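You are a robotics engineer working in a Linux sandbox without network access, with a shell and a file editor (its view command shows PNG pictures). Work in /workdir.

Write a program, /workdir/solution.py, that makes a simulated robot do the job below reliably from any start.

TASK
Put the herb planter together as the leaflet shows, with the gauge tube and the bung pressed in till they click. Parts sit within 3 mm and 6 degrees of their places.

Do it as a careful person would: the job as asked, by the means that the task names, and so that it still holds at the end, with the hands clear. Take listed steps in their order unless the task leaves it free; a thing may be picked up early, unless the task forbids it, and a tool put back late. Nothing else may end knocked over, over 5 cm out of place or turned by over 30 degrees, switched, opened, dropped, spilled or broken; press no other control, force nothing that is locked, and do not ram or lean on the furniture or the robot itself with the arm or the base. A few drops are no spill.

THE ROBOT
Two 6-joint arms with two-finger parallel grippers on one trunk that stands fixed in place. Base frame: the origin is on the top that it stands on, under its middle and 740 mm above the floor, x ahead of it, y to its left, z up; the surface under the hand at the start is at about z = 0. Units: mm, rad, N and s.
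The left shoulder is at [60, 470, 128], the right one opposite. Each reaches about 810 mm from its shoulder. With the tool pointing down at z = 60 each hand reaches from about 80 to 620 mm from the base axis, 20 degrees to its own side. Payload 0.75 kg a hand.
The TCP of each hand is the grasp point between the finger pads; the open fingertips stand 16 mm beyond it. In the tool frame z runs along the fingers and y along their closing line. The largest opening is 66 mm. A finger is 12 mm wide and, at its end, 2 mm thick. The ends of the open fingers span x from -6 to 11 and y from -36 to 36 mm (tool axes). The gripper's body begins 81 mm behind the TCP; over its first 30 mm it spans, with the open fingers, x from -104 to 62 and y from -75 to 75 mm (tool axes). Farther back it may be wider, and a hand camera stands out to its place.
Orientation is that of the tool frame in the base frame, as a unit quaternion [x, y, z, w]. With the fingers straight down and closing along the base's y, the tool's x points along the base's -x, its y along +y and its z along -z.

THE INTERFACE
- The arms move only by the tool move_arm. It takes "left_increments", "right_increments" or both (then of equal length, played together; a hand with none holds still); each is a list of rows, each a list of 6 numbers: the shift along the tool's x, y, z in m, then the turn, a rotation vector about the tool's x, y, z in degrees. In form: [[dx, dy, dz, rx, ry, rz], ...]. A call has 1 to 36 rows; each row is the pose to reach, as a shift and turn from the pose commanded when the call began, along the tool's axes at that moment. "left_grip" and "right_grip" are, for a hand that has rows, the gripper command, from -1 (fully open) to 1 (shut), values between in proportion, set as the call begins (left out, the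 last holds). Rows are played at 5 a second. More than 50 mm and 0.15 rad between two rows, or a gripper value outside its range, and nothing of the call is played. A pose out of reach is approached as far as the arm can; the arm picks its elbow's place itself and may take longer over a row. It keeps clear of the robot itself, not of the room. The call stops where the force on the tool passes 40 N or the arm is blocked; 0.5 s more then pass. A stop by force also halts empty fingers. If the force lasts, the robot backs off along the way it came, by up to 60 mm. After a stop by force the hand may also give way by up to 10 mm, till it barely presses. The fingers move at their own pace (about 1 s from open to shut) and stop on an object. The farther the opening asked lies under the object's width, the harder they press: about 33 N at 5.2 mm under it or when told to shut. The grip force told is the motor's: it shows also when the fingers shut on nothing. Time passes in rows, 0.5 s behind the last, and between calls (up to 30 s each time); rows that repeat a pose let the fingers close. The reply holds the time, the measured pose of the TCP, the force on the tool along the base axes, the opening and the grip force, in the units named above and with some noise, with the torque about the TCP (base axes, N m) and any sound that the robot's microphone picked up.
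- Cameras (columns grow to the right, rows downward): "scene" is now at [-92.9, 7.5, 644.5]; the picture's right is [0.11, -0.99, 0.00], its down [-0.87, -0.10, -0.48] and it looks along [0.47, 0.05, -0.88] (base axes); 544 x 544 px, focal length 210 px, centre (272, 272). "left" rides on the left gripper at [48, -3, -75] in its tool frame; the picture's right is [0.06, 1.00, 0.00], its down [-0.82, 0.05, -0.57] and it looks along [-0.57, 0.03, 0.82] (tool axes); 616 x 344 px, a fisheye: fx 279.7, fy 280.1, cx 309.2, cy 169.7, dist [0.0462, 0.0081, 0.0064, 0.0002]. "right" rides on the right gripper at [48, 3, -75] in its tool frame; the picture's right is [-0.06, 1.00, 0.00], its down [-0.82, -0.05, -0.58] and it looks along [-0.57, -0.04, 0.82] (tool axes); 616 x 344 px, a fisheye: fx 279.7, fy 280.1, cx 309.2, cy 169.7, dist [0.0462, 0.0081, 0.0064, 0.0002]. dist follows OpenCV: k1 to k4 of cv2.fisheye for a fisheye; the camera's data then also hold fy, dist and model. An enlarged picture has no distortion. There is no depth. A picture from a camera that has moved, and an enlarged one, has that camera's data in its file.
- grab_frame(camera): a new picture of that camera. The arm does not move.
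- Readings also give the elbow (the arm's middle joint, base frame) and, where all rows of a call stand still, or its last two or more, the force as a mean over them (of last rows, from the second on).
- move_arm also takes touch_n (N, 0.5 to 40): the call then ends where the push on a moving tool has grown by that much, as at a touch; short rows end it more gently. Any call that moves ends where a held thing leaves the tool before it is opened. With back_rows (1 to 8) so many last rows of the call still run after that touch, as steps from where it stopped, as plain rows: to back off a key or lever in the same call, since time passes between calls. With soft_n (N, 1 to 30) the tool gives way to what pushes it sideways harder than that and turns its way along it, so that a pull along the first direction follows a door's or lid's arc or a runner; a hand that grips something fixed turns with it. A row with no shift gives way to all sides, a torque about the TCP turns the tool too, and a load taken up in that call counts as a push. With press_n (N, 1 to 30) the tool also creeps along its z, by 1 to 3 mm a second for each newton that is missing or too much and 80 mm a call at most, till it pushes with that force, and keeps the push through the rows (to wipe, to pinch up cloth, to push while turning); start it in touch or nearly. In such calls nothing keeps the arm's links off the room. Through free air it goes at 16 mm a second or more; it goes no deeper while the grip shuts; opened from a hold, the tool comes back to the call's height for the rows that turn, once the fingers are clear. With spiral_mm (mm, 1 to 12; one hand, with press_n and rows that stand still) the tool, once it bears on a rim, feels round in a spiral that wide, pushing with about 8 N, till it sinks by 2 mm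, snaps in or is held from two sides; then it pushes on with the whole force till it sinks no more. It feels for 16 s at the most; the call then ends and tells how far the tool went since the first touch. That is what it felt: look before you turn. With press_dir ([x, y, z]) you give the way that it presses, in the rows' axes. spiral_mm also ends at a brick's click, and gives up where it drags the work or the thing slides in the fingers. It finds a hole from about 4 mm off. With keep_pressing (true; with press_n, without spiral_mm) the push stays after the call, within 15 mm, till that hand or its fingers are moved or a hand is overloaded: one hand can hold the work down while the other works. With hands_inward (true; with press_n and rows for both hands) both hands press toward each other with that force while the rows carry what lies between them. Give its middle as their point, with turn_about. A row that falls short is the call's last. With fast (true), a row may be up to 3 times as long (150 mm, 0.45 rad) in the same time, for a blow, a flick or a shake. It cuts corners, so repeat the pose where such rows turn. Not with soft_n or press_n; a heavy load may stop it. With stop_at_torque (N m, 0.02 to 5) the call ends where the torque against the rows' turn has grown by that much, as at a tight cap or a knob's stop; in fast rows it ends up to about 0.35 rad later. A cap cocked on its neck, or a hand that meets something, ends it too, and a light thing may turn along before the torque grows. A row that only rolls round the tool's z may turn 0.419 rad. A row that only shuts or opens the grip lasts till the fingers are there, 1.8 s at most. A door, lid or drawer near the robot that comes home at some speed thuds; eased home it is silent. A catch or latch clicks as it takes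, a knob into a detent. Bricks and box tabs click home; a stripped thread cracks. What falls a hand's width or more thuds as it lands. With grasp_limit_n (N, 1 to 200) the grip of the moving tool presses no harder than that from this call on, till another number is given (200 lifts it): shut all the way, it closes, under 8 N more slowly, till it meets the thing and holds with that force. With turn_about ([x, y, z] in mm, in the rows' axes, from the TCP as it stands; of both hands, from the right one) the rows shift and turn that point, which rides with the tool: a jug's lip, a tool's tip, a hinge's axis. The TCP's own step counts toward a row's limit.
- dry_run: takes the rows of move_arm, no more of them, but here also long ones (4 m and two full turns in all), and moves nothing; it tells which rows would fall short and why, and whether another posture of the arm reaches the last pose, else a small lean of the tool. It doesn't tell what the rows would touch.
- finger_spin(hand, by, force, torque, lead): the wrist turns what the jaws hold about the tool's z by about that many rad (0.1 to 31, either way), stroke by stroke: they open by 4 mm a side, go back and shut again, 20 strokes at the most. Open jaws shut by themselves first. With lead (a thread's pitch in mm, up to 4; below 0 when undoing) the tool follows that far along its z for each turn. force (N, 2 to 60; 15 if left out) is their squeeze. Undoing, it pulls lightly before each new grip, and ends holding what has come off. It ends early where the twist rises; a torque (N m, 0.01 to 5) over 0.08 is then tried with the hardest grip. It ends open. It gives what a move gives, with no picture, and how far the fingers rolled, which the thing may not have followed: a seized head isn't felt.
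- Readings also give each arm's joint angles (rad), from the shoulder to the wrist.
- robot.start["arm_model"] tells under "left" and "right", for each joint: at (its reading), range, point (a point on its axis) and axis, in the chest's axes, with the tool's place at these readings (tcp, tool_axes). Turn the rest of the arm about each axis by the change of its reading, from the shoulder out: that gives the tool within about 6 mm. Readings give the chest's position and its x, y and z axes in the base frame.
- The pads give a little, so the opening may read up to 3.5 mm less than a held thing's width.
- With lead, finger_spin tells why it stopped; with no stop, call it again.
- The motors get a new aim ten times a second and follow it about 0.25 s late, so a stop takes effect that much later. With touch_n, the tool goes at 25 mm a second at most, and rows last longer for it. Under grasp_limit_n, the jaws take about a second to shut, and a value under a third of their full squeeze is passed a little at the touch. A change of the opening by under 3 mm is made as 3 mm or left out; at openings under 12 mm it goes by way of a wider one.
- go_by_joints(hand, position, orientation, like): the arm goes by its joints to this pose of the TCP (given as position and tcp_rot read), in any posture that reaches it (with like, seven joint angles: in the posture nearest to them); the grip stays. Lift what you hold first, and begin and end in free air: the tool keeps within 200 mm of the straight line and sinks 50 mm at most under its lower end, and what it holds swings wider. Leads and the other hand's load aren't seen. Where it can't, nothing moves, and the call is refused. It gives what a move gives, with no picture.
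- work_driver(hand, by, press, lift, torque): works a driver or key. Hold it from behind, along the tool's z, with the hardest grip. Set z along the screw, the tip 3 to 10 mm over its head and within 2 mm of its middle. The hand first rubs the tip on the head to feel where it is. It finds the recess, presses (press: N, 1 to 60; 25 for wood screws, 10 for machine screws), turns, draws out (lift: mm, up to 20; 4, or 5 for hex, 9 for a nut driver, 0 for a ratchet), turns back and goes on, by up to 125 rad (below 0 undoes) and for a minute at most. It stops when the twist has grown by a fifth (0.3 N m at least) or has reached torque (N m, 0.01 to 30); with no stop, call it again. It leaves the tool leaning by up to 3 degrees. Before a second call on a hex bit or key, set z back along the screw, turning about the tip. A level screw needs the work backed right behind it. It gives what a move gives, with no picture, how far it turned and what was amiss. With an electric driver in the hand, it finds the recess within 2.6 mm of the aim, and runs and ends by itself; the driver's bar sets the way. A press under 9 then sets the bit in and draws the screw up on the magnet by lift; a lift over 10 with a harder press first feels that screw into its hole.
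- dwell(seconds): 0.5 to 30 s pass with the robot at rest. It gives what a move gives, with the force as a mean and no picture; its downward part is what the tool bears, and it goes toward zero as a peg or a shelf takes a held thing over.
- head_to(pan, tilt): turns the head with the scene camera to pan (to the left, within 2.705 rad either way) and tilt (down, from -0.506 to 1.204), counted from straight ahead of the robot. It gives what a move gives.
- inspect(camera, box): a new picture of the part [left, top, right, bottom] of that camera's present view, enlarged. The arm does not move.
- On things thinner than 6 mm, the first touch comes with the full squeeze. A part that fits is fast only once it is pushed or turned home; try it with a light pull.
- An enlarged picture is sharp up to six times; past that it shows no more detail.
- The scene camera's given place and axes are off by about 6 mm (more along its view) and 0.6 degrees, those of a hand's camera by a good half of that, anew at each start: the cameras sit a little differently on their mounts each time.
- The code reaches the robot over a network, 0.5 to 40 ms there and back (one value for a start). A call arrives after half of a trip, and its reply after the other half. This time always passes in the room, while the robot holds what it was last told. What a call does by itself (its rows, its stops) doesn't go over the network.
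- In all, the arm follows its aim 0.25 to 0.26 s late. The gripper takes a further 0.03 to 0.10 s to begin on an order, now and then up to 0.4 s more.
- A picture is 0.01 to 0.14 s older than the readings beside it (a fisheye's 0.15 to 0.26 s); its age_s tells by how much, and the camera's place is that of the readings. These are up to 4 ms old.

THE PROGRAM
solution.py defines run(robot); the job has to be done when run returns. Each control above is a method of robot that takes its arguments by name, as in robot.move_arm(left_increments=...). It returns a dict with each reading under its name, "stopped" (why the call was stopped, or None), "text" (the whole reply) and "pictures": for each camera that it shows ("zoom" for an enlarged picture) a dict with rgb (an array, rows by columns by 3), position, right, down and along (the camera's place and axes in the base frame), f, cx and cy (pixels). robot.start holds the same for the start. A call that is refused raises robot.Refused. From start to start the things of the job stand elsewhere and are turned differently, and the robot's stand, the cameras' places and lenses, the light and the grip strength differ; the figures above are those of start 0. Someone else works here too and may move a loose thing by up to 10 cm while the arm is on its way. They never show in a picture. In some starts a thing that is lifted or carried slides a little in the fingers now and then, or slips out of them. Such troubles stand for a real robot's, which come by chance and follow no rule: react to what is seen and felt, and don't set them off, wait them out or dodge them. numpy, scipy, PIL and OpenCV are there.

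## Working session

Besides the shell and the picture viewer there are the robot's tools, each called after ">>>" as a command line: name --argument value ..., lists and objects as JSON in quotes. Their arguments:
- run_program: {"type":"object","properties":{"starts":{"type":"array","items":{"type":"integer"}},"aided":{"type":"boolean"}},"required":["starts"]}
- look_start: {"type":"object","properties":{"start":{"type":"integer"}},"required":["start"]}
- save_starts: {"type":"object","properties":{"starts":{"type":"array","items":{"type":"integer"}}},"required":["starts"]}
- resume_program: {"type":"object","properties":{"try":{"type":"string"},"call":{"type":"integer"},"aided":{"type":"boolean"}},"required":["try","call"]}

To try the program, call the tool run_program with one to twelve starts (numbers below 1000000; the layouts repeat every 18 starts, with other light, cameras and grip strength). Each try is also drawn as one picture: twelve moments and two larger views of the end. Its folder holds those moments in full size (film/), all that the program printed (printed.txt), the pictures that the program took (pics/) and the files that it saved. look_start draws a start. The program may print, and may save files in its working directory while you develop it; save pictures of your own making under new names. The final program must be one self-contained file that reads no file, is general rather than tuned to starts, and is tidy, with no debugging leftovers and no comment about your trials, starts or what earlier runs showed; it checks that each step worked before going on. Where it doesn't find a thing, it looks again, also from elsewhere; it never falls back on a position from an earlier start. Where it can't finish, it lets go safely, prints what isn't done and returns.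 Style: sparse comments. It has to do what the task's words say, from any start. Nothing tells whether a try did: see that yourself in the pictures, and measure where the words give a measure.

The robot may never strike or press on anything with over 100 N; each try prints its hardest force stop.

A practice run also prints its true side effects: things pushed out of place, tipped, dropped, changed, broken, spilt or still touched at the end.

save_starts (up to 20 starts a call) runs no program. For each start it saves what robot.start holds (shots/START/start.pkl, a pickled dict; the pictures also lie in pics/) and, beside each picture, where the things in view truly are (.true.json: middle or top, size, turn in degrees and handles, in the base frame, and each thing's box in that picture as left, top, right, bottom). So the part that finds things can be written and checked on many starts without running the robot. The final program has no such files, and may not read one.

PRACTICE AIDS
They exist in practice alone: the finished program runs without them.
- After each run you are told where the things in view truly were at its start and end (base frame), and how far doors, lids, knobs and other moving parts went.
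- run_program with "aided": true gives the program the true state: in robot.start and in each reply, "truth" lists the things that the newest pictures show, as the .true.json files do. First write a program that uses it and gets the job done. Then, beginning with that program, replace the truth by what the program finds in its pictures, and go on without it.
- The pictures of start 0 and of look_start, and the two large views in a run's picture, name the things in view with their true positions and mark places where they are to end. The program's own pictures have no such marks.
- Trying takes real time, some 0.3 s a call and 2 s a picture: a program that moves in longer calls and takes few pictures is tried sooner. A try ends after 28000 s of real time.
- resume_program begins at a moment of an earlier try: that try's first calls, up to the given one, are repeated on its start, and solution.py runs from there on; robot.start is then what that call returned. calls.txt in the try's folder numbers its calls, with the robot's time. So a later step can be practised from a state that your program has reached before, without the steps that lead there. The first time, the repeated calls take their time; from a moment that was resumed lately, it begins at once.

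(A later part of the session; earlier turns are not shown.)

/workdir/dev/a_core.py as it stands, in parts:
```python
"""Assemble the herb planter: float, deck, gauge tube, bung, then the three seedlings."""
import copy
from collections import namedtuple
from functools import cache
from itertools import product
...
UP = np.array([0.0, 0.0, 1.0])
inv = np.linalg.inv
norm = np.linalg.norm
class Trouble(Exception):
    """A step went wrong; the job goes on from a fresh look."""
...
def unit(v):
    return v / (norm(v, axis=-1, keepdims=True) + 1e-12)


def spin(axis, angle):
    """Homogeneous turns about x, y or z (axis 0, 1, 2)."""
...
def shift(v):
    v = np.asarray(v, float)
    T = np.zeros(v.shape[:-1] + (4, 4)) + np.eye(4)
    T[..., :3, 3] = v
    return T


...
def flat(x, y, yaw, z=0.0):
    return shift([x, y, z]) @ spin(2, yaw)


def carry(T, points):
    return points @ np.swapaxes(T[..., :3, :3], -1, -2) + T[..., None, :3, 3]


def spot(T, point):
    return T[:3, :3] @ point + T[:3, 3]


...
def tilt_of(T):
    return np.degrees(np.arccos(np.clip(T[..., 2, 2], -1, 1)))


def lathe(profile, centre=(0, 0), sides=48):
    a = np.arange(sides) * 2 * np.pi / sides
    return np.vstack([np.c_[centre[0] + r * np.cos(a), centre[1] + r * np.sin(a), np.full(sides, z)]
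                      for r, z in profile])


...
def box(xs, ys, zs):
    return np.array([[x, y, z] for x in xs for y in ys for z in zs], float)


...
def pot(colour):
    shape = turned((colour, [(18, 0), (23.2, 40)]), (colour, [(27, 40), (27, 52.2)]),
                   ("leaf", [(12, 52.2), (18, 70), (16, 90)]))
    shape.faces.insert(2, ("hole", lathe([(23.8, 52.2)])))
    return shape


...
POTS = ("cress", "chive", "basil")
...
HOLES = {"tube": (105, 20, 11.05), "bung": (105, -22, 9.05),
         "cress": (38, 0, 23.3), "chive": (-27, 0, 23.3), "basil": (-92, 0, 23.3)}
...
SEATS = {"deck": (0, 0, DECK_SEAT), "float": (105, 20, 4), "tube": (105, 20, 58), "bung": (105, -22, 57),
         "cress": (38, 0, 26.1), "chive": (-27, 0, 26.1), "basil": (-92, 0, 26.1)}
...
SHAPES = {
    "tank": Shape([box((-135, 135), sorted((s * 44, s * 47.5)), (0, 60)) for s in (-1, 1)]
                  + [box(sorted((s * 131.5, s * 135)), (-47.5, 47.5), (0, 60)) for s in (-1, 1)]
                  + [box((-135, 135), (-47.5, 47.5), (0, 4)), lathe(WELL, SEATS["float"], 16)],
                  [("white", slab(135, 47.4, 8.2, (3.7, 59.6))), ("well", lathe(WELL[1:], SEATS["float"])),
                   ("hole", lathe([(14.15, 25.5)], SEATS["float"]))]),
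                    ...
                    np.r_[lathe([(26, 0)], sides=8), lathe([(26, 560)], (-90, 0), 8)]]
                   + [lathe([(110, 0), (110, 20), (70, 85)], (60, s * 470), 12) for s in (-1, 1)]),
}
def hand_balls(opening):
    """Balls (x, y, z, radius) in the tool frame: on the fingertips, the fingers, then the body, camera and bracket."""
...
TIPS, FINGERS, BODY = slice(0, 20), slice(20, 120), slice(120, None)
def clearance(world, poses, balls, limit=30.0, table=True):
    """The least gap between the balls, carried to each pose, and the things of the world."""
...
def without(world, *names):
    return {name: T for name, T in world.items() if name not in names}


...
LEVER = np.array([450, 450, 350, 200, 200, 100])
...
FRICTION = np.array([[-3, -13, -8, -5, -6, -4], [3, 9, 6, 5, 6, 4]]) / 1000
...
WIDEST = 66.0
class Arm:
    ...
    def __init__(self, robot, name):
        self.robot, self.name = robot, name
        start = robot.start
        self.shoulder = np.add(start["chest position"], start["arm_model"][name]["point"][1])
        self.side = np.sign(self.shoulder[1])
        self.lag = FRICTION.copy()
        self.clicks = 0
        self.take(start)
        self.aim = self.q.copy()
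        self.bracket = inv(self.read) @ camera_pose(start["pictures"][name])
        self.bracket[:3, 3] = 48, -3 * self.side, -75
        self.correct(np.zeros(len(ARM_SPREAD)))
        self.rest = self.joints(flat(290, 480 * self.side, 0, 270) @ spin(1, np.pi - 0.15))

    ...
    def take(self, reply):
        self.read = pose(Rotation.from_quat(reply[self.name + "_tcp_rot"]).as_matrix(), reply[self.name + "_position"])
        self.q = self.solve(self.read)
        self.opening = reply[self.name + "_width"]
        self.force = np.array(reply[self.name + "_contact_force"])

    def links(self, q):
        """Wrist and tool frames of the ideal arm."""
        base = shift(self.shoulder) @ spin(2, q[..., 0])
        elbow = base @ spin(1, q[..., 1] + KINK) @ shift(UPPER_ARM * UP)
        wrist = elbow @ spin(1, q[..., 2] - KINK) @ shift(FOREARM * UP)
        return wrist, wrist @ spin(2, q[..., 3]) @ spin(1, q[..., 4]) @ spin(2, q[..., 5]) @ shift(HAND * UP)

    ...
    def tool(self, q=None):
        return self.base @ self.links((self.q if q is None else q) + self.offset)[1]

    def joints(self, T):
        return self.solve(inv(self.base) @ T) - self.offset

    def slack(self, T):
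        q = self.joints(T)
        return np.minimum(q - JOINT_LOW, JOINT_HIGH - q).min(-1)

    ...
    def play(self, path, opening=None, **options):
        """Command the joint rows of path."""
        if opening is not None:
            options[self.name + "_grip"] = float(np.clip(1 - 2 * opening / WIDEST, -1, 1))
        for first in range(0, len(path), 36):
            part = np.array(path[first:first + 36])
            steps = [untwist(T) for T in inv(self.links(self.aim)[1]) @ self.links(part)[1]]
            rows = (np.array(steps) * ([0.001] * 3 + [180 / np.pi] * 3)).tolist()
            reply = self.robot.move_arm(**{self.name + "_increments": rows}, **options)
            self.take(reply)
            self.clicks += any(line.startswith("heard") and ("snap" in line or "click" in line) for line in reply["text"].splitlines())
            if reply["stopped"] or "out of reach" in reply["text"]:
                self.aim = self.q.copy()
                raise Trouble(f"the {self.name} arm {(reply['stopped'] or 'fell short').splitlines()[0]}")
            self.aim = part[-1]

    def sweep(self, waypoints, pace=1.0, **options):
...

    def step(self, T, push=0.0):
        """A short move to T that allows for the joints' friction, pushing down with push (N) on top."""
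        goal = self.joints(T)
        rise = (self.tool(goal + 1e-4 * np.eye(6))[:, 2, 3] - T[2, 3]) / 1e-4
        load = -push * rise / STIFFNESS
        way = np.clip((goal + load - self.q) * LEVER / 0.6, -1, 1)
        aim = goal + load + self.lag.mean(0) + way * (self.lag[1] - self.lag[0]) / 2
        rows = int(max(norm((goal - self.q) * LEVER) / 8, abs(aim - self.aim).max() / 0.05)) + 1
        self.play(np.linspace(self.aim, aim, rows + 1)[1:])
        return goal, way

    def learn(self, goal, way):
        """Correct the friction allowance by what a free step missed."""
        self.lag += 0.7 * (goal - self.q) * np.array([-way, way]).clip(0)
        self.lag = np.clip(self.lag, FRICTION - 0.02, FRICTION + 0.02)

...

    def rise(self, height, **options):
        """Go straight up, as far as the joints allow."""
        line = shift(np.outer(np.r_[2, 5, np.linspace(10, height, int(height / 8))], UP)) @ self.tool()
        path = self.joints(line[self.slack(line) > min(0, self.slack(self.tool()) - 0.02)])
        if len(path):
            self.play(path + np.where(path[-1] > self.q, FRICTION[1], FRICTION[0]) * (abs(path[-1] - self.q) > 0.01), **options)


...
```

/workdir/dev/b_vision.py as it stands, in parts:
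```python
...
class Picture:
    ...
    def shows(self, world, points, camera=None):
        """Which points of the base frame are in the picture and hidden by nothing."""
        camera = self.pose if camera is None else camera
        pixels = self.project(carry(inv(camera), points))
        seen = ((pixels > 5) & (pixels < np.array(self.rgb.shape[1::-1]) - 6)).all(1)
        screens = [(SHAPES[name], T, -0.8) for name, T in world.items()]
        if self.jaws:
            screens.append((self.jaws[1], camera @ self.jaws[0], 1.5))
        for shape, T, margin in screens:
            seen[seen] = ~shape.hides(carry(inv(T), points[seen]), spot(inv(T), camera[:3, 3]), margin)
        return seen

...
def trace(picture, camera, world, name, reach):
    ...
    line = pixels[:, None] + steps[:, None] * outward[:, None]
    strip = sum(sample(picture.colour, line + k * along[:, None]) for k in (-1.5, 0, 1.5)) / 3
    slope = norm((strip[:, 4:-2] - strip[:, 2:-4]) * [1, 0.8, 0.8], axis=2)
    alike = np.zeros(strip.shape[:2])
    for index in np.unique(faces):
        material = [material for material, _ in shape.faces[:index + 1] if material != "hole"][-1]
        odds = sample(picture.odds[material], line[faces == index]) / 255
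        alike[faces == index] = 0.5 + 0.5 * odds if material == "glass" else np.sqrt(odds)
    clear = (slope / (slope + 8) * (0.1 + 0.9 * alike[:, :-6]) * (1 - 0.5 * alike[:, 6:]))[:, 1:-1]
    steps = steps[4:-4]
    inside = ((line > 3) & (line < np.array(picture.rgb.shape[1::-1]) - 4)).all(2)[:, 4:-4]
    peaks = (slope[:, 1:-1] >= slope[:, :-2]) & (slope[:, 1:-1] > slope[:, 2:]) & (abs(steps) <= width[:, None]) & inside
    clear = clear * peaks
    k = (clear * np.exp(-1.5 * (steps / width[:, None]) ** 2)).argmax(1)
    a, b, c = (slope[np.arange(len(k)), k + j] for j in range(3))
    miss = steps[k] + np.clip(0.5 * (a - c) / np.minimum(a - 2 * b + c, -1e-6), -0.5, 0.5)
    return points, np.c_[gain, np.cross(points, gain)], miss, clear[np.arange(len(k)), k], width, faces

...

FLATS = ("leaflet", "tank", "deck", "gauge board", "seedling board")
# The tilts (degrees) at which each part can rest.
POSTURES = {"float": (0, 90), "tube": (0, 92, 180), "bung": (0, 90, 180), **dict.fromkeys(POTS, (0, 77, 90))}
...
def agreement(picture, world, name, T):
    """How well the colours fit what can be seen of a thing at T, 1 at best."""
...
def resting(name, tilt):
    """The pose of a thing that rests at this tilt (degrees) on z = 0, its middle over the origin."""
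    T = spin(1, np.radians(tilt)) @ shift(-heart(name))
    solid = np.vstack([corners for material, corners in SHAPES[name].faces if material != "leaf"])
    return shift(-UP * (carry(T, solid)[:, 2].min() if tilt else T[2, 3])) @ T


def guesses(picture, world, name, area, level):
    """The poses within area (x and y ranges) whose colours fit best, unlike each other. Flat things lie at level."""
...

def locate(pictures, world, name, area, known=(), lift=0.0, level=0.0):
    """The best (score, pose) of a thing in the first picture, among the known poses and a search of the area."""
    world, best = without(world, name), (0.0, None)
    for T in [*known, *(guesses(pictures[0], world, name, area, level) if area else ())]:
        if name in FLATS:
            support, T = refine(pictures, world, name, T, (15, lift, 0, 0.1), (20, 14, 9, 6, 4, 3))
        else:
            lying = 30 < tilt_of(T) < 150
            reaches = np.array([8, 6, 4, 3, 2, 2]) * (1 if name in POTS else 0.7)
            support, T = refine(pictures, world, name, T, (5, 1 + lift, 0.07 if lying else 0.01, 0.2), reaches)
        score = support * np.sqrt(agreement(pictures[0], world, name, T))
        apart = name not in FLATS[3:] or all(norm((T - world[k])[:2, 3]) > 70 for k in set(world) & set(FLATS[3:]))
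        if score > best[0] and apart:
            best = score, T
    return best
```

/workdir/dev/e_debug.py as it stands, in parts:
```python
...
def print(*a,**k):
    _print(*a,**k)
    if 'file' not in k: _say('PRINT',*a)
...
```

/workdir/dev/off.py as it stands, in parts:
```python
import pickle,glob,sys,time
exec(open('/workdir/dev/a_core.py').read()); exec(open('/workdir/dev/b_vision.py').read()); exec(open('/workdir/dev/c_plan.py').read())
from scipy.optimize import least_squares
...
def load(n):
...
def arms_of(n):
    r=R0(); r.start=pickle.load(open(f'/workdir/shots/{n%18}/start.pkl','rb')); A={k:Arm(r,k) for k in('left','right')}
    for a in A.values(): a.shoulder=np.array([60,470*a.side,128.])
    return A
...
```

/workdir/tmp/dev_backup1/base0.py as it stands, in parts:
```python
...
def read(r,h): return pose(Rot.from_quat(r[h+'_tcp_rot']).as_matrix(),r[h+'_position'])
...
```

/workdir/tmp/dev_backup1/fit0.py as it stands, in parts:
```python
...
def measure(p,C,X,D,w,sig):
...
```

View /workdir/tmp/m.png

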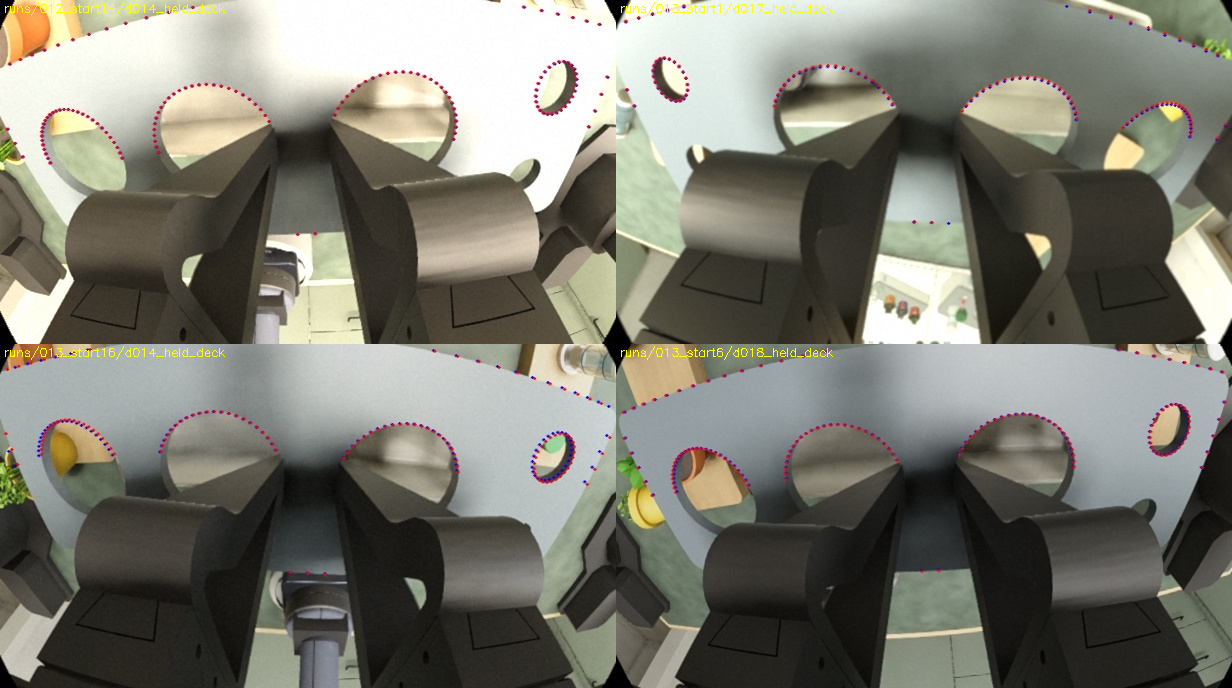

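```bash
cd /workdir && cp -r dev tmp/dev_backup2 && python3 - <<'EOF'
import re
def sub(path, pairs):
    s=open(path).read()
    for a,b in pairs:
        assert s.count(a)==1,(path,a,s.count(a))
        s=s.replace(a,b)
    open(path,'w').write(s)
sub('dev/a_core.py',[
("""[lathe([(110, 0), (110, 20), (70, 85)], (60, s * 470), 12) for s in (-1, 1)]),""",
 """[lathe([(113, 0), (113, 84)], (60, s * 470), 16) for s in (-1, 1)]),"""),
("""    shape.faces.insert(2, ("hole", lathe([(23.8, 52.2)])))""",
 """    shape.faces[2:2] = (colour, lathe([(27, 52.2)])), ("hole", lathe([(23.8, 52.2)]))"""),
("""        self.clicks = 0
        self.take(start)""","""        self.clicks, self.adrift = 0, False
        self.take(start)"""),
("""            self.clicks += any(line.startswith("heard") and ("snap" in line or "click" in line) for line in reply["text"].splitlines())
            if reply["stopped"] or "out of reach" in reply["text"]:
                self.aim = self.q.copy()
                raise Trouble(f"the {self.name} arm {(reply['stopped'] or 'fell short').splitlines()[0]}")
            self.aim = part[-1]
""","""            self.clicks += bool(re.search(r"^heard.*(snap|click)", reply["text"], re.MULTILINE))
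            if reply["stopped"] or "out of reach" in reply["text"]:
                self.aim, self.adrift = self.q.copy(), True
                raise Trouble(f"the {self.name} arm: {(reply['stopped'] or 'fell short').splitlines()[0]}")
            self.aim = part[-1]

    def anchor(self):
        \"\"\"After a stop the commanded pose is known only roughly; in free air, set it anew.\"\"\"
        if self.adrift:
            self.adrift, T = False, self.links(self.aim)[1]
            self.take(self.robot.go_by_joints(hand=self.name, position=T[:3, 3].tolist(),
                                              orientation=Rotation.from_matrix(T[:3, :3]).as_quat().tolist()))
"""),
("""        self.lag = FRICTION.copy()

    def wait""","""        self.lag = FRICTION + 0.7 * (self.lag - FRICTION).mean(0)

    def wait"""),
("""    def rise(self, height, **options):
        \"\"\"Go straight up, as far as the joints allow.\"\"\"
        line = shift(np.outer(np.r_[2, 5, np.linspace(10, height, int(height / 8))], UP)) @ self.tool()
        path = self.joints(line[self.slack(line) > min(0, self.slack(self.tool()) - 0.02)])
        if len(path):
            self.play(path + np.where(path[-1] > self.q, FRICTION[1], FRICTION[0]) * (abs(path[-1] - self.q) > 0.01), **options)
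""","""    def rise(self, height):
        \"\"\"Go straight up, as far as the joints allow.\"\"\"
        line = shift(np.outer(np.r_[3, 8, 16, np.linspace(height, 24, int(height / 8) - 2)[::-1]], UP)) @ self.tool()
        line = line[self.slack(line) > min(0, self.slack(self.tool()) - 0.02)]
        for T in line[:3]:
            self.learn(*self.step(T))
        if len(line) > 3:
            path = self.joints(line[3:])
            self.play(path + self.allowance(np.clip((path[-1] - self.q) * LEVER / 2, -1, 1)))
"""),
("""        aim = goal + load + self.lag.mean(0) + way * (self.lag[1] - self.lag[0]) / 2
""","""        aim = goal + load + self.allowance(way)
"""),
("""    def step(self, T, push=0.0):""","""    def allowance(self, way):
        return self.lag.mean(0) + way * (self.lag[1] - self.lag[0]) / 2

    def step(self, T, push=0.0):"""),
("import copy\n","import copy\nimport re\n"),
])
sub('dev/b_vision.py',[
("""        screens = [(SHAPES[name], T, -0.8) for name, T in world.items()]
""","""        points = points + 3 * unit(camera[:3, 3] - points)
        screens = [(SHAPES[name], T, -0.8) for name, T in world.items()]
"""),
("""    clear = (slope / (slope + 8) * (0.1 + 0.9 * alike[:, :-6]) * (1 - 0.5 * alike[:, 6:]))[:, 1:-1]
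""","""    faint = 8 * np.sqrt(np.minimum(1, (strip[:, 3:-3, 0] + 10) / 130))
    doubt = 0.45 if picture.jaws and name in FLATS and reach <= 5 else 0.1
    clear = (slope / (slope + faint) * (doubt + (1 - doubt) * alike[:, :-6]) * (1 - 0.5 * alike[:, 6:]))[:, 1:-1]
"""),
("""def locate(pictures, world, name, area, known=(), lift=0.0, level=0.0):
    \"\"\"The best (score, pose) of a thing in the first picture, among the known poses and a search of the area.\"\"\"
    world, best = without(world, name), (0.0, None)
    for T in [*known, *(guesses(pictures[0], world, name, area, level) if area else ())]:
""","""def locate(pictures, world, name, area=None, known=(), lift=0.0, level=0.0):
    \"\"\"The best (score, pose) of a thing, among the known poses and a search of the area.\"\"\"
    world, best = without(world, name), (0.0, None)
    for T in [*known, *(T for picture in pictures if area for T in guesses(picture, world, name, area, level))]:
"""),
("""        score = support * np.sqrt(agreement(pictures[0], world, name, T))
        apart = name not in FLATS[3:] or all(norm((T - world[k])[:2, 3]) > 70 for k in set(world) & set(FLATS[3:]))
        if score > best[0] and apart:""","""        score = support * np.sqrt(max(agreement(picture, world, name, T) for picture in pictures))
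        alone = name not in BOARDS or all(norm((T - world[k])[:2, 3]) > 70 for k in set(world) & set(BOARDS))
        if score > best[0] and alone:"""),
("""FLATS = ("leaflet", "tank", "deck", "gauge board", "seedling board")
""","""BOARDS = ("gauge board", "seedling board")
FLATS = ("leaflet", "tank", "deck") + BOARDS
"""),
])
EOF
cat > dev/c_plan.py <<'EOF'


# ---------------------------------------------------------------- planning

PAD = 3.4
# Where each part can be held: the height on its axis, its width there and the cost of that choice.
HOLDS = {"float": [(78, 11.8, 0), (18, 24.9, 2)], "tube": [(56, 22, 0), (42, 22, 1), (28, 22, 2), (10.7, 28.8, 3)],
         "bung": [(17.5, 24.8, 0)], "deck": [(10, 19.7, 0)], **dict.fromkeys(POTS, [(47.5, 54, 0)])}
WEB = 5.5
# The leans (degrees, towards the camera) of a part in the fingers with which it may be fitted.
FITTING = {"float": (-35, 15), "tube": (-30, 15), "bung": (-30, 20), "deck": (-40, 40), **dict.fromkeys(POTS, (-45, 45))}
HOVERS = np.array([40, 60, 80, 100])

Grip = namedtuple("Grip", "part width opening lean cost")
Stop = namedtuple("Stop", "cost tool hover")
Move = namedtuple("Move", "cost kind name arm grip pick place goal")
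Hold = namedtuple("Hold", "name arm grip")


@cache
def grips(name):
    """The ways to hold a part; part is its pose in the tool frame."""
    found = []
    for (height, width, cost), depth, lean in product(HOLDS[name], (4, 8, 11.5), range(-175, 181, 5)):
        part = shift([PAD, 0, depth]) @ spin(1, np.pi - np.radians(lean)) @ shift(-height * UP)
        if name == "deck":
            found += [Grip(part @ spin(2, s * np.pi / 2) @ shift([-WEB, 0, 0]), width, 38, lean, abs(lean) / 10 + depth / 4)
                      for s in (-1, 1) if abs(lean) <= 40]
            continue
        balls = hand_balls(width) * [1, 1, 1, 0]
        if (clearance({name: part}, np.eye(4), balls[:BODY.start], table=False) > -0.8
                and clearance({name: part}, np.eye(4), hand_balls(width)[BODY], table=False) > 5):
            found += [Grip(part, width, min(WIDEST, width + 2 * gap), lean, cost + depth / 6 + extra)
                      for gap, extra in ((7, 0), (3, 2))]
    return found


@cache
def pokes(name, top):
    """The ways to set the shut fingertips 5 mm from the top or the foot of a part."""
    end = shift(SHAPES[name].high[2] * UP) @ spin(1, np.pi) if top else np.eye(4)
    found = []
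    for lean, turn in product(range(0, 76, 15), np.arange(8) * np.pi / 4):
        tools = (end @ shift(np.outer(-np.arange(5, 12, 0.5), UP)) @ spin(1, np.radians(lean)) @ spin(2, turn)
                 @ shift([-PAD, 0, -16]))
        free = clearance({name: np.eye(4)}, tools, hand_balls(0), table=False) > 4.5
        if free.any():
            found.append(Grip(inv(tools[free.argmax()]), 0, 0, lean, lean / 15))
    return found


def load_balls(name, part):
    """The held thing as balls in the tool frame."""
    balls = SHAPES[name].balls
    if name == "deck":
        balls = np.c_[box(np.linspace(-128, 128, 13), (-41, 0, 41), [6.5]), np.full(39, 8)]
    return np.c_[carry(part, balls[:, :3]), balls[:, 3]]


def seat_of(world, name):
    if name in HOLES and world["deck"][2, 3] > 30:
        return world["deck"] @ shift(np.subtract(SEATS[name], SEATS["deck"]))
    return world["tank"] @ shift(SEATS[name])


def cheapest(moves):
    return min(filter(None, moves), key=lambda move: move.cost, default=None)


class Planner:
    """Finds how to bring a part nearer to its seat. Tool poses that were tried before cost more."""

    def __init__(self, arms, world, name, tried=(), hold=None):
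        self.arms, self.name, self.tried, self.hold = arms, name, tried, hold
        self.now, self.seat, self.world = world[name], seat_of(world, name), without(world, name)

    def stops(self, arm, T, options):
        """For each grip, the best way for the hand to stand when the part is at T, or None."""
        name, world = self.name, self.world
        rolls = spin(2, np.arange(1 if name == "deck" else 48) * np.pi / 24)
        tools = (T @ rolls @ inv([grip.part for grip in options])[:, None]).reshape(-1, 4, 4)
        index = np.repeat(np.arange(len(options)), len(rolls))
        hands = {opening: hand_balls(opening) for opening in {grip.opening for grip in options}}
        hands = np.array([hands[grip.opening] for grip in options])
        cost = 3 * (1 + tools[:, 2, 2])
        for old in self.tried:
            cost += 4 * np.exp(-norm((tools - old) * [2, 2, 2, 0.05], axis=(1, 2)))

        def sift(measure, least, scale, weight):
            nonlocal tools, index, cost
            if len(tools):
                value = measure() - least
                good = value > 0
                tools, index, cost = tools[good], index[good], cost[good] + weight * np.exp(-value[good] / scale)

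        sift(lambda: -tools[:, 2, 2], 0.4, 1, 0)
        sift(lambda: np.minimum(arm.slack(tools), arm.slack(shift(HOVERS[0] * UP) @ tools)), 0.02, 0.08, 4)
        sift(lambda: clearance(world, tools, hands[index, TIPS], 8), 0.8, 1.5, 5)
        sift(lambda: arm.room(world, arm.joints(tools), hands[0, BODY], 25), 2, 6, 8)
        sift(lambda: clearance(world, tools, hands[index, FINGERS], 15), 0, 3, 8)
        passed = world if name == "deck" else {**world, name: T}
        for height in (12, 28):
            sift(lambda: clearance(passed, shift(height * UP) @ tools, hands[index, :BODY.start], 8), 0.5, 2, 2)
        found = []
        for k, grip in enumerate(options):
            best, balls = None, np.r_[hands[k], load_balls(name, grip.part)] if grip.width else hands[k]
            for j in np.flatnonzero(index == k)[np.argsort(cost[index == k])][:3]:
                line = shift(np.outer(HOVERS, UP)) @ tools[j]
                gaps = clearance(world, line, balls, 22)
                gaps[arm.slack(line) < 0.02] = -1
                level = np.argmax(gaps - HOVERS / 20)
                total = cost[j] + (22 - gaps[level]) / 3
                if gaps[level] > 5 and (best is None or total < best.cost):
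                    best = Stop(total, tools[j], HOVERS[level])
                if gaps[level] > 20:
                    break
            found.append(best)
        return found

    def picks(self, T, options):
        """For each arm, the (grip, stop) pairs that take the part at T, the best first."""
        if self.hold and T is self.now:
            return {self.hold.arm: [(self.hold.grip, Stop(0, None, 0))]}
        found = {arm: [pair for pair in zip(options, self.stops(arm, T, options)) if pair[1]] for arm in self.arms}
        return {arm: sorted(pairs, key=lambda pair: pair[0].cost + pair[1].cost) for arm, pairs in found.items() if pairs}

    def best(self, picks, goal):
        """The cheapest move that starts with one of the picks and ends at goal."""
        moves, fitting = [], goal is self.seat
        low, high = FITTING[self.name] if fitting else (-180, 180)
        for arm, pairs in picks.items():
            pairs = [pair for pair in pairs if low <= pair[0].lean <= high]
            places = self.stops(arm, goal, [grip for grip, _ in pairs]) if pairs else ()
            moves += [Move(grip.cost + pick.cost + place.cost + fitting * abs(grip.lean + 5) / 15, "fit" if fitting else "put",
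                           self.name, arm, grip, pick, place, goal) for (grip, pick), place in zip(pairs, places) if place]
        return cheapest(moves)

    def direct(self, T):
        low, high = FITTING[self.name]
        return self.best(self.picks(T, [grip for grip in grips(self.name) if low <= grip.lean <= high]), self.seat)

    def places(self):
        """Free places on the table, the handiest first."""
        points = box(np.arange(60, 400, 15), np.arange(-330, 331, 15), [0])
        posts = np.array([(0, 0, z, 0) for z in (8, 40)], float)
        room = clearance(self.world, shift(points), posts, 85, table=False)
        way = norm(points - self.now[:3, 3], axis=1) + 0.5 * norm(points - self.seat[:3, 3], axis=1)
        chosen = []
        for k in np.argsort(way - 6 * room):
            if room[k] > 55 and all(norm(points[k] - other) > 70 for other in chosen):
                chosen.append(points[k])
        return chosen

    def aside(self):
        """A move to a free place: upright if that can be done, else lying with its top turned another way."""
        picks, moves = self.picks(self.now, grips(self.name)), []
        upright = {arm: [pair for pair in pairs if abs(pair[0].lean) < 68][:40] for arm, pairs in picks.items()}
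        for place in self.places():
            move = self.best(upright, shift(place))
            onward = move and self.direct(move.goal)
            if move:
                moves.append(move._replace(cost=move.cost + (onward.cost / 2 if onward else 15)))
            if sum(move.cost < 24 for move in moves) == 3:
                break
        if not moves or cheapest(moves).cost > 24:
            lying = resting(self.name, POSTURES[self.name][1])
            for place, (arm, pairs), turn in product(self.places()[:4], picks.items(), (-0.9, 0, 0.9)):
                toward = np.arctan2(*(arm.shoulder - place)[1::-1]) + turn
                move = self.best({arm: pairs[:25]}, flat(*place[:2], toward) @ lying)
                moves.append(move and move._replace(cost=move.cost + 14 + abs(turn)))
        return cheapest(moves)

    def shove(self):
        """A push along the axis of a lying part, to where the fingers have room round it."""
        moves = []
        for top in (False, True)[:1 + (self.name not in POTS)] if 45 < tilt_of(self.now) < 135 else ():
            picks, axis = self.picks(self.now, pokes(self.name, top)), unit(self.now[:3, 2] * [1, 1, 0]) * (1 - 2 * top)
            for veer in (-0.14, 0, 0.14) if picks else ():
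                line = shift(np.outer(np.arange(0, 101, 10), spot(spin(2, veer), axis)))
                gaps = clearance(self.world, line @ self.now + shift(2 * UP) - np.eye(4), SHAPES[self.name].balls, 10, False)
                for k in (k for k in (4, 6, 8, 10) if gaps[:k + 1].min() > min(0, gaps[0]) - 3):
                    onward = self.picks(line[k - 1] @ self.now, grips(self.name)[::3])
                    ease = min((pairs[0][0].cost + pairs[0][1].cost for pairs in onward.values()), default=np.inf)
                    for arm, pairs in picks.items() if onward else ():
                        for grip, stop in pairs[:12]:
                            tools = line[:k + 2] @ stop.tool
                            gap = arm.room(self.world, arm.joints(tools), hand_balls(0), 8).min()
                            if gap > 1 and arm.slack(tools).min() > 0.02:
                                cost = grip.cost + stop.cost + ease + k / 2 - gap / 2 - gaps[:k + 1].mean() / 4
                                moves.append(Move(cost, "shove", self.name, arm, grip, stop,
                                                  stop._replace(tool=line[k] @ stop.tool), line[k] @ self.now))
                    if ease < 6:
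                        break
        return cheapest(moves)

    def press(self):
        """A push on the top of a part that stands in its hole."""
        picks = self.picks(self.now, [grip for grip in pokes(self.name, True) if grip.lean <= 30])
        return cheapest(Move(grip.cost + stop.cost, "press", self.name, arm, grip, stop, stop, self.seat)
                        for arm, ((grip, stop), *_) in picks.items())

    def clear(self):
        move = self.aside()
        return move if self.hold or move and move.cost < 36 else self.shove() or move

    def onward(self):
        direct = self.direct(self.now)
        if self.name == "deck" or direct and direct.cost < 22:
            return direct
        detour = self.clear()
        return direct if direct and (not detour or direct.cost < min(36, detour.cost + 5)) else detour
EOF
cat > dev/p1.py <<'EOF'
exec(open('/workdir/dev/off.py').read())
W=pickle.load(open('tmp/w2.pkl','rb'))
def tl(T): return round(180-float(tilt_of(T)))
for n in map(int,sys.argv[1:]):
    arms=list(arms_of(n).values()); world=dict(W[n]); world['stand']=np.eye(4); print('== layout',n%18)
    for name in ('float','deck','tube','bung')+POTS:
        for k in range(4):
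            t0=time.time(); P=Planner(arms,world,name); m=P.onward()
            if m is None: print('  ',name,'NO PLAN',round(float(tilt_of(world[name])))); world[name]=P.seat; break
            kind=m.kind+('' if m.kind=='fit' else str((m.goal-(m.kind=='shove')*world[name])[:2,3].round())+f't{tilt_of(m.goal):.0f}')
            h=(inv(m.grip.part)@[PAD,0,8,1])[2]
            if m.cost>14 or kind!='fit': print(f'   {name:6s} t{tilt_of(world[name]):3.0f} {m.arm.name[0]} {kind:22s} cost {m.cost:4.1f} lean {m.grip.lean:4d} h {h:3.0f} gap {(m.grip.opening-m.grip.width)/2:.0f} pick {m.pick.cost:4.1f}/{tl(m.pick.tool)}/{m.pick.hover} place {m.place.cost:4.1f}/{tl(m.place.tool)}/{m.place.hover} {time.time()-t0:.1f}s',flush=True)
            world[name]=m.goal
            if kind=='fit':
                if name in('tube','bung'):
                    m=Planner(arms,world,name).press()
                    if m is None or m.cost>5: print('   press',name,m and m.cost)
                break
EOF
(python3 dev/p1.py 23 31 27 30 22 29 18 24 28 > tmp/p1a.txt &  python3 dev/p1.py 19 20 21 25 26 32 33 34 35 > tmp/p1b.txt; wait); cat tmp/p1a.txt tmp/p1b.txt
```

```text
== layout 5
   tube   t 93 r shove[-59.   8.]t93    cost 13.2 lean   75 h  76 gap 0 pick  2.8/19/40 place  2.8/19/40 4.1s
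   tube   t 93 r put[  77. -223.]t92    cost 19.8 lean  120 h  26 gap 7 pick  1.0/27/100 place  0.9/28/40 1.8s
   tube   t 92 r put[ 92. -43.]t92      cost 16.7 lean  100 h  55 gap 7 pick  0.4/8/40 place  0.4/8/40 3.3s
   tube   t 92 r put[  75. -120.]t0     cost 10.6 lean  -65 h  57 gap 7 pick  5.8/31/40 place  2.2/65/40 27.9s
== layout 13
   tube   t 93 r shove[40.  3.]t93      cost  8.6 lean   75 h  77 gap 0 pick  1.2/18/40 place  1.2/18/40 1.5s
   tube   t 93 r put[345.  45.]t0       cost 12.8 lean   45 h  30 gap 7 pick  6.2/48/40 place  1.7/45/40 24.7s
   bung   t 90 r put[  76. -154.]t90    cost 17.7 lean  105 h  17 gap 7 pick  1.2/15/40 place  0.5/15/40 0.8s
   bung   t 90 r put[  75. -150.]t0     cost 20.3 lean   45 h  20 gap 3 pick  9.7/47/40 place  4.9/45/40 11.2s
== layout 9
   float  t 84 r put[ 90. -90.]t0       cost  8.8 lean  -50 h  18 gap 7 pick  3.1/34/40 place  1.7/50/40 17.6s
   tube   t 93 r shove[-40.  -6.]t93    cost  4.2 lean   60 h -10 gap 0 pick  1.0/30/80 place  1.0/30/80 5.2s
   tube   t 93 r put[  90. -105.]t0     cost  5.7 lean  -60 h  58 gap 7 pick  1.1/33/100 place  1.9/60/40 28.3s
== layout 12
   float  t 84 l put[ 135. -120.]t0     cost  7.9 lean  -60 h  80 gap 7 pick  3.3/24/40 place  1.9/60/40 13.0s
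   tube   t 93 r shove[-60.  -2.]t93    cost  5.7 lean   60 h -10 gap 0 pick  0.9/28/80 place  0.9/28/80 5.8s
   tube   t 93 r put[ 135. -120.]t0     cost  5.5 lean   50 h  58 gap 7 pick  1.4/43/100 place  1.5/50/40 37.8s
== layout 4
   tube   t 92 r put[240.  14.]t92      cost 21.5 lean  -90 h  56 gap 7 pick  4.3/15/80 place  0.4/2/40 2.2s
   tube   t 92 r put[ 375. -210.]t0     cost  5.5 lean  -55 h  58 gap 7 pick  1.2/37/40 place  1.7/55/40 33.3s
   chive  t 93 l fit                    cost 16.9 lean   35 h  50 gap 6 pick  6.0/58/40 place  6.3/35/80 0.1s
== layout 11
   tube   t 93 r put[ 285. -315.]t0     cost  8.8 lean  -65 h  57 gap 7 pick  3.9/28/40 place  2.3/65/40 8.8s
   chive  t 92 r fit                    cost 15.2 lean   30 h  51 gap 6 pick  5.2/63/40 place  5.8/30/80 0.1s
== layout 0
   float  t 85 r put[  60. -195.]t0     cost 12.2 lean  -65 h  79 gap 7 pick  7.4/20/60 place  2.2/65/40 6.0s
   tube   t 93 r put[ 330. -330.]t0     cost 22.3 lean  -60 h  30 gap 3 pick 11.8/36/40 place  3.9/60/40 12.6s
== layout 6
   float  t 80 l put[375. 225.]t0       cost 12.3 lean   55 h  80 gap 7 pick  6.4/27/40 place  1.7/55/40 3.2s
   bung   t 88 r put[ 255. -165.]t0     cost 16.1 lean   35 h  20 gap 7 pick 11.0/54/100 place  1.5/35/40 2.8s
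   cress  t 78 l fit                    cost 16.5 lean   35 h  50 gap 6 pick  5.5/46/80 place  6.3/35/80 0.1s
== layout 10
   bung   t 91 r put[  60. -135.]t0     cost  7.4 lean   40 h  20 gap 7 pick  2.5/51/40 place  1.3/40/40 2.6s
   chive  t 77 l put[313.  53.]t77      cost 30.7 lean  100 h  47 gap 6 pick 14.1/36/100 place  0.7/23/40 0.5s
   chive  t 77 l fit                    cost 18.7 lean   35 h  50 gap 6 pick  7.8/46/60 place  6.3/35/80 0.1s
== layout 1
   tube   t 92 r put[ 375. -315.]t0     cost  7.7 lean  -65 h  43 gap 7 pick  1.6/27/40 place  2.4/65/40 16.7s
   bung   t 89 l put[330. -75.]t0       cost 10.7 lean  -50 h  20 gap 7 pick  4.9/39/80 place  2.1/50/40 6.6s
== layout 2
   float  t 90 r put[  90. -105.]t0     cost  9.5 lean  -65 h  79 gap 7 pick  4.7/29/40 place  2.1/65/40 16.0s
   bung   t 90 r put[345. -30.]t0       cost 16.3 lean  -55 h  20 gap 3 pick  7.4/38/60 place  3.2/55/40 5.0s
== layout 3
   float  t 90 r put[ 345. -300.]t0     cost  9.8 lean   65 h  79 gap 7 pick  3.9/29/60 place  3.0/65/40 11.3s
== layout 7
   bung   t 89 r put[  90. -165.]t0     cost  7.0 lean  -50 h  20 gap 7 pick  1.7/39/40 place  1.6/50/40 7.5s
== layout 8
   float  t 90 r put[  90. -180.]t0     cost  5.3 lean   50 h  80 gap 7 pick  1.2/40/40 place  1.5/50/40 15.4s
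   bung   t 90 r put[360. -45.]t0       cost  8.6 lean  -50 h  20 gap 7 pick  3.1/40/40 place  1.8/50/40 6.6s
== layout 14
== layout 15
== layout 16
== layout 17
   tube   t 92 r put[ 375. -330.]t0     cost 16.8 lean  -60 h  30 gap 3 pick  6.3/33/40 place  3.8/60/40 23.8s
   bung   t 89 r put[  90. -165.]t0     cost  7.2 lean   40 h  20 gap 7 pick  2.3/49/40 place  1.3/40/40 7.9s
```

```bash
cd /workdir && cat > dev/ed.py <<'EOF'
def sub(path, pairs):
    s=open(path).read()
    for a,b in pairs:
        assert s.count(a)==1,(path,a,s.count(a))
        s=s.replace(a,b)
    open(path,'w').write(s)
EOF
python3 - <<'EOF'
exec(open('/workdir/dev/ed.py').read())
s=open('/workdir/dev/c_plan.py').read()
a=s.index("    def direct(self, T):"); b=s.index("    def places(self):")
s=s[:a]+'''    def ease(self, T):
        """Roughly what it costs to take the part at T, with a surcharge if it can't be stood up from there."""
        options = [grip for grip in grips(self.name) if tilt_of(T) > 30 or abs(grip.lean) <= 15]
        picks = self.picks(T, options[::1 + 2 * (len(options) // 120)])
        return min((grip.cost + stop.cost + 14 * (abs(grip.lean) > 68) for pairs in picks.values() for grip, stop in pairs),
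                   default=np.inf)

'''+s[b:]
a=s.index("    def aside(self):"); b=s.index("    def shove(self):")
s=s[:a]+'''    def aside(self):
        """A move to a free place: upright if that can be done, else lying with its top turned another way."""
        picks, moves = self.picks(self.now, grips(self.name)), []
        upright = {arm: [pair for pair in pairs if abs(pair[0].lean) < 68][:40] for arm, pairs in picks.items()}
        places, lying = self.places(), resting(self.name, POSTURES[self.name][1])
        for place in places:
            move = self.best(upright, shift(place))
            if move:
                moves.append(move._replace(cost=move.cost + self.ease(move.goal)))
            if sum(move.cost < 24 for move in moves) == 3:
                break
        if not moves or cheapest(moves).cost > 24:
            for place, (arm, pairs), turn in product(places[:5], picks.items(), (-0.9, 0, 0.9)):
                toward = np.arctan2(*(arm.shoulder - place)[1::-1]) + turn
                move = self.best({arm: pairs[:25]}, flat(*place[:2], toward) @ lying)
                if move:
                    moves.append(move._replace(cost=move.cost + 12 + self.ease(move.goal)))
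        return cheapest(moves)

'''+s[b:]
open('/workdir/dev/c_plan.py','w').write(s)
sub('/workdir/dev/c_plan.py',[
("""                gaps = clearance(self.world, line @ self.now + shift(2 * UP) - np.eye(4), SHAPES[self.name].balls, 10, False)
""","""                gaps = clearance(self.world, shift(2 * UP) @ line @ self.now, SHAPES[self.name].balls, 10, table=False)
"""),
("""                    onward = self.picks(line[k - 1] @ self.now, grips(self.name)[::3])
                    ease = min((pairs[0][0].cost + pairs[0][1].cost for pairs in onward.values()), default=np.inf)
                    for arm, pairs in picks.items() if onward else ():
""","""                    ease = self.ease(line[k - 1] @ self.now)
                    for arm, pairs in picks.items() if ease < np.inf else ():
"""),
("""        direct = self.direct(self.now)
        if self.name""","""        low, high = FITTING[self.name]
        direct = self.best(self.picks(self.now, [grip for grip in grips(self.name) if low <= grip.lean <= high]), self.seat)
        if self.name"""),
("""        return min(filter(None, moves), key=lambda move: move.cost, default=None)""" if False else """    return min(filter(None, moves), key=lambda move: move.cost, default=None)""",
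 """    return min((move for move in moves if move and move.cost < np.inf), key=lambda move: move.cost, default=None)"""),
("""        if not moves or cheapest(moves).cost > 24:""","""        if all(move.cost > 24 for move in moves):"""),
])
EOF
(python3 dev/p1.py 23 31 27 30 22 29 18 24 28 > tmp/p1a.txt &  python3 dev/p1.py 19 20 21 25 26 32 33 34 35 > tmp/p1b.txt; wait); cat tmp/p1a.txt tmp/p1b.txt
```

```text
== layout 5
   tube   t 93 r shove[-60.  -0.]t93    cost 21.0 lean   75 h  76 gap 0 pick  2.8/19/40 place  2.8/19/40 4.2s
   tube   t 93 r put[  90. -105.]t0     cost 16.6 lean  -65 h  43 gap 7 pick 10.2/31/80 place  2.4/65/40 9.6s
== layout 13
   tube   t 93 r shove[60.  5.]t93      cost 11.0 lean   75 h  77 gap 0 pick  1.2/18/40 place  1.2/18/40 1.3s
   tube   t 93 r put[345.  45.]t0       cost  9.7 lean   50 h  44 gap 7 pick  3.9/43/80 place  1.9/50/40 5.2s
   bung   t 90 r put[  84. -158.]t90    cost 18.7 lean  -95 h  17 gap 7 pick  1.3/9/80 place  0.4/5/40 2.3s
   bung   t 90 r put[ 75. -90.]t0       cost  6.7 lean  -50 h  20 gap 7 pick  2.0/40/40 place  1.6/50/40 7.1s
== layout 9
   float  t 84 r put[ 90. -90.]t0       cost  9.1 lean  -50 h  18 gap 7 pick  3.1/34/40 place  1.7/50/40 12.6s
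   tube   t 93 r shove[-40.  -6.]t93    cost  4.6 lean   60 h -10 gap 0 pick  1.0/30/80 place  1.0/30/80 2.7s
   tube   t 93 r put[  90. -105.]t0     cost  6.0 lean  -60 h  58 gap 7 pick  1.1/33/100 place  1.9/60/40 9.9s
== layout 12
   float  t 84 l put[ 135. -120.]t0     cost  8.2 lean  -60 h  80 gap 7 pick  3.3/24/40 place  1.9/60/40 8.6s
   tube   t 93 r shove[-60.  -2.]t93    cost  6.0 lean   60 h -10 gap 0 pick  0.9/28/80 place  0.9/28/80 2.6s
   tube   t 93 r put[ 135. -120.]t0     cost  5.9 lean   50 h  58 gap 7 pick  1.4/43/100 place  1.5/50/40 13.3s
== layout 4
   tube   t 92 r put[240.  14.]t92      cost 21.3 lean  -90 h  56 gap 7 pick  4.3/15/80 place  0.4/2/40 5.9s
   tube   t 92 r put[ 375. -210.]t0     cost  5.8 lean  -55 h  58 gap 7 pick  1.2/37/40 place  1.7/55/40 6.3s
   chive  t 93 l fit                    cost 16.9 lean   35 h  50 gap 6 pick  6.0/58/40 place  6.3/35/80 0.4s
== layout 11
   tube   t 93 r put[ 285. -315.]t0     cost  9.1 lean  -65 h  57 gap 7 pick  3.9/28/40 place  2.3/65/40 7.5s
   chive  t 92 r fit                    cost 15.2 lean   30 h  51 gap 6 pick  5.2/63/40 place  5.8/30/80 0.5s
== layout 0
   float  t 85 r put[  60. -195.]t0     cost 12.5 lean  -65 h  79 gap 7 pick  7.4/20/60 place  2.2/65/40 7.6s
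   tube   t 93 r put[ 330. -330.]t0     cost 22.6 lean  -60 h  30 gap 3 pick 11.8/36/40 place  3.9/60/40 5.7s
== layout 6
   float  t 80 l put[315. 270.]t0       cost 11.0 lean   55 h  80 gap 7 pick  6.4/27/40 place  1.7/55/40 1.4s
   bung   t 88 r put[ 255. -165.]t0     cost 15.6 lean   35 h  20 gap 7 pick 11.0/54/100 place  1.5/35/40 1.2s
   cress  t 78 l fit                    cost 16.5 lean   35 h  50 gap 6 pick  5.5/46/80 place  6.3/35/80 0.0s
== layout 10
   bung   t 91 r put[  60. -135.]t0     cost  6.9 lean   40 h  20 gap 7 pick  2.5/51/40 place  1.3/40/40 1.6s
   chive  t 77 l put[294. 125.]t77      cost 30.6 lean  105 h  47 gap 6 pick 13.9/40/100 place  0.9/29/40 1.6s
== layout 1
   tube   t 92 r put[ 375. -315.]t0     cost  8.0 lean  -65 h  43 gap 7 pick  1.6/27/40 place  2.4/65/40 5.8s
   bung   t 89 l put[330. -75.]t0       cost 10.1 lean  -50 h  20 gap 7 pick  4.9/39/80 place  2.1/50/40 5.9s
== layout 2
   float  t 90 r put[  90. -105.]t0     cost  9.8 lean  -65 h  79 gap 7 pick  4.7/29/40 place  2.1/65/40 9.8s
   bung   t 90 r put[345. -30.]t0       cost 15.8 lean  -55 h  20 gap 3 pick  7.4/38/60 place  3.2/55/40 4.9s
== layout 3
   float  t 90 r put[ 345. -300.]t0     cost  9.8 lean   65 h  79 gap 7 pick  3.9/29/60 place  3.0/65/40 6.1s
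== layout 7
   bung   t 89 r put[  90. -165.]t0     cost  6.4 lean  -50 h  20 gap 7 pick  1.7/39/40 place  1.6/50/40 4.0s
== layout 8
   float  t 90 r put[  90. -105.]t0     cost  5.6 lean   50 h  80 gap 7 pick  1.2/40/40 place  1.5/50/40 11.7s
   bung   t 90 r put[360. -45.]t0       cost  8.0 lean  -50 h  20 gap 7 pick  3.1/40/40 place  1.8/50/40 2.7s
== layout 14
== layout 15
== layout 16
== layout 17
   tube   t 92 r put[ 375. -330.]t0     cost 17.1 lean  -60 h  30 gap 3 pick  6.3/33/40 place  3.8/60/40 3.9s
   bung   t 89 r put[  90. -165.]t0     cost  6.7 lean   40 h  20 gap 7 pick  2.3/49/40 place  1.3/40/40 5.0s
```

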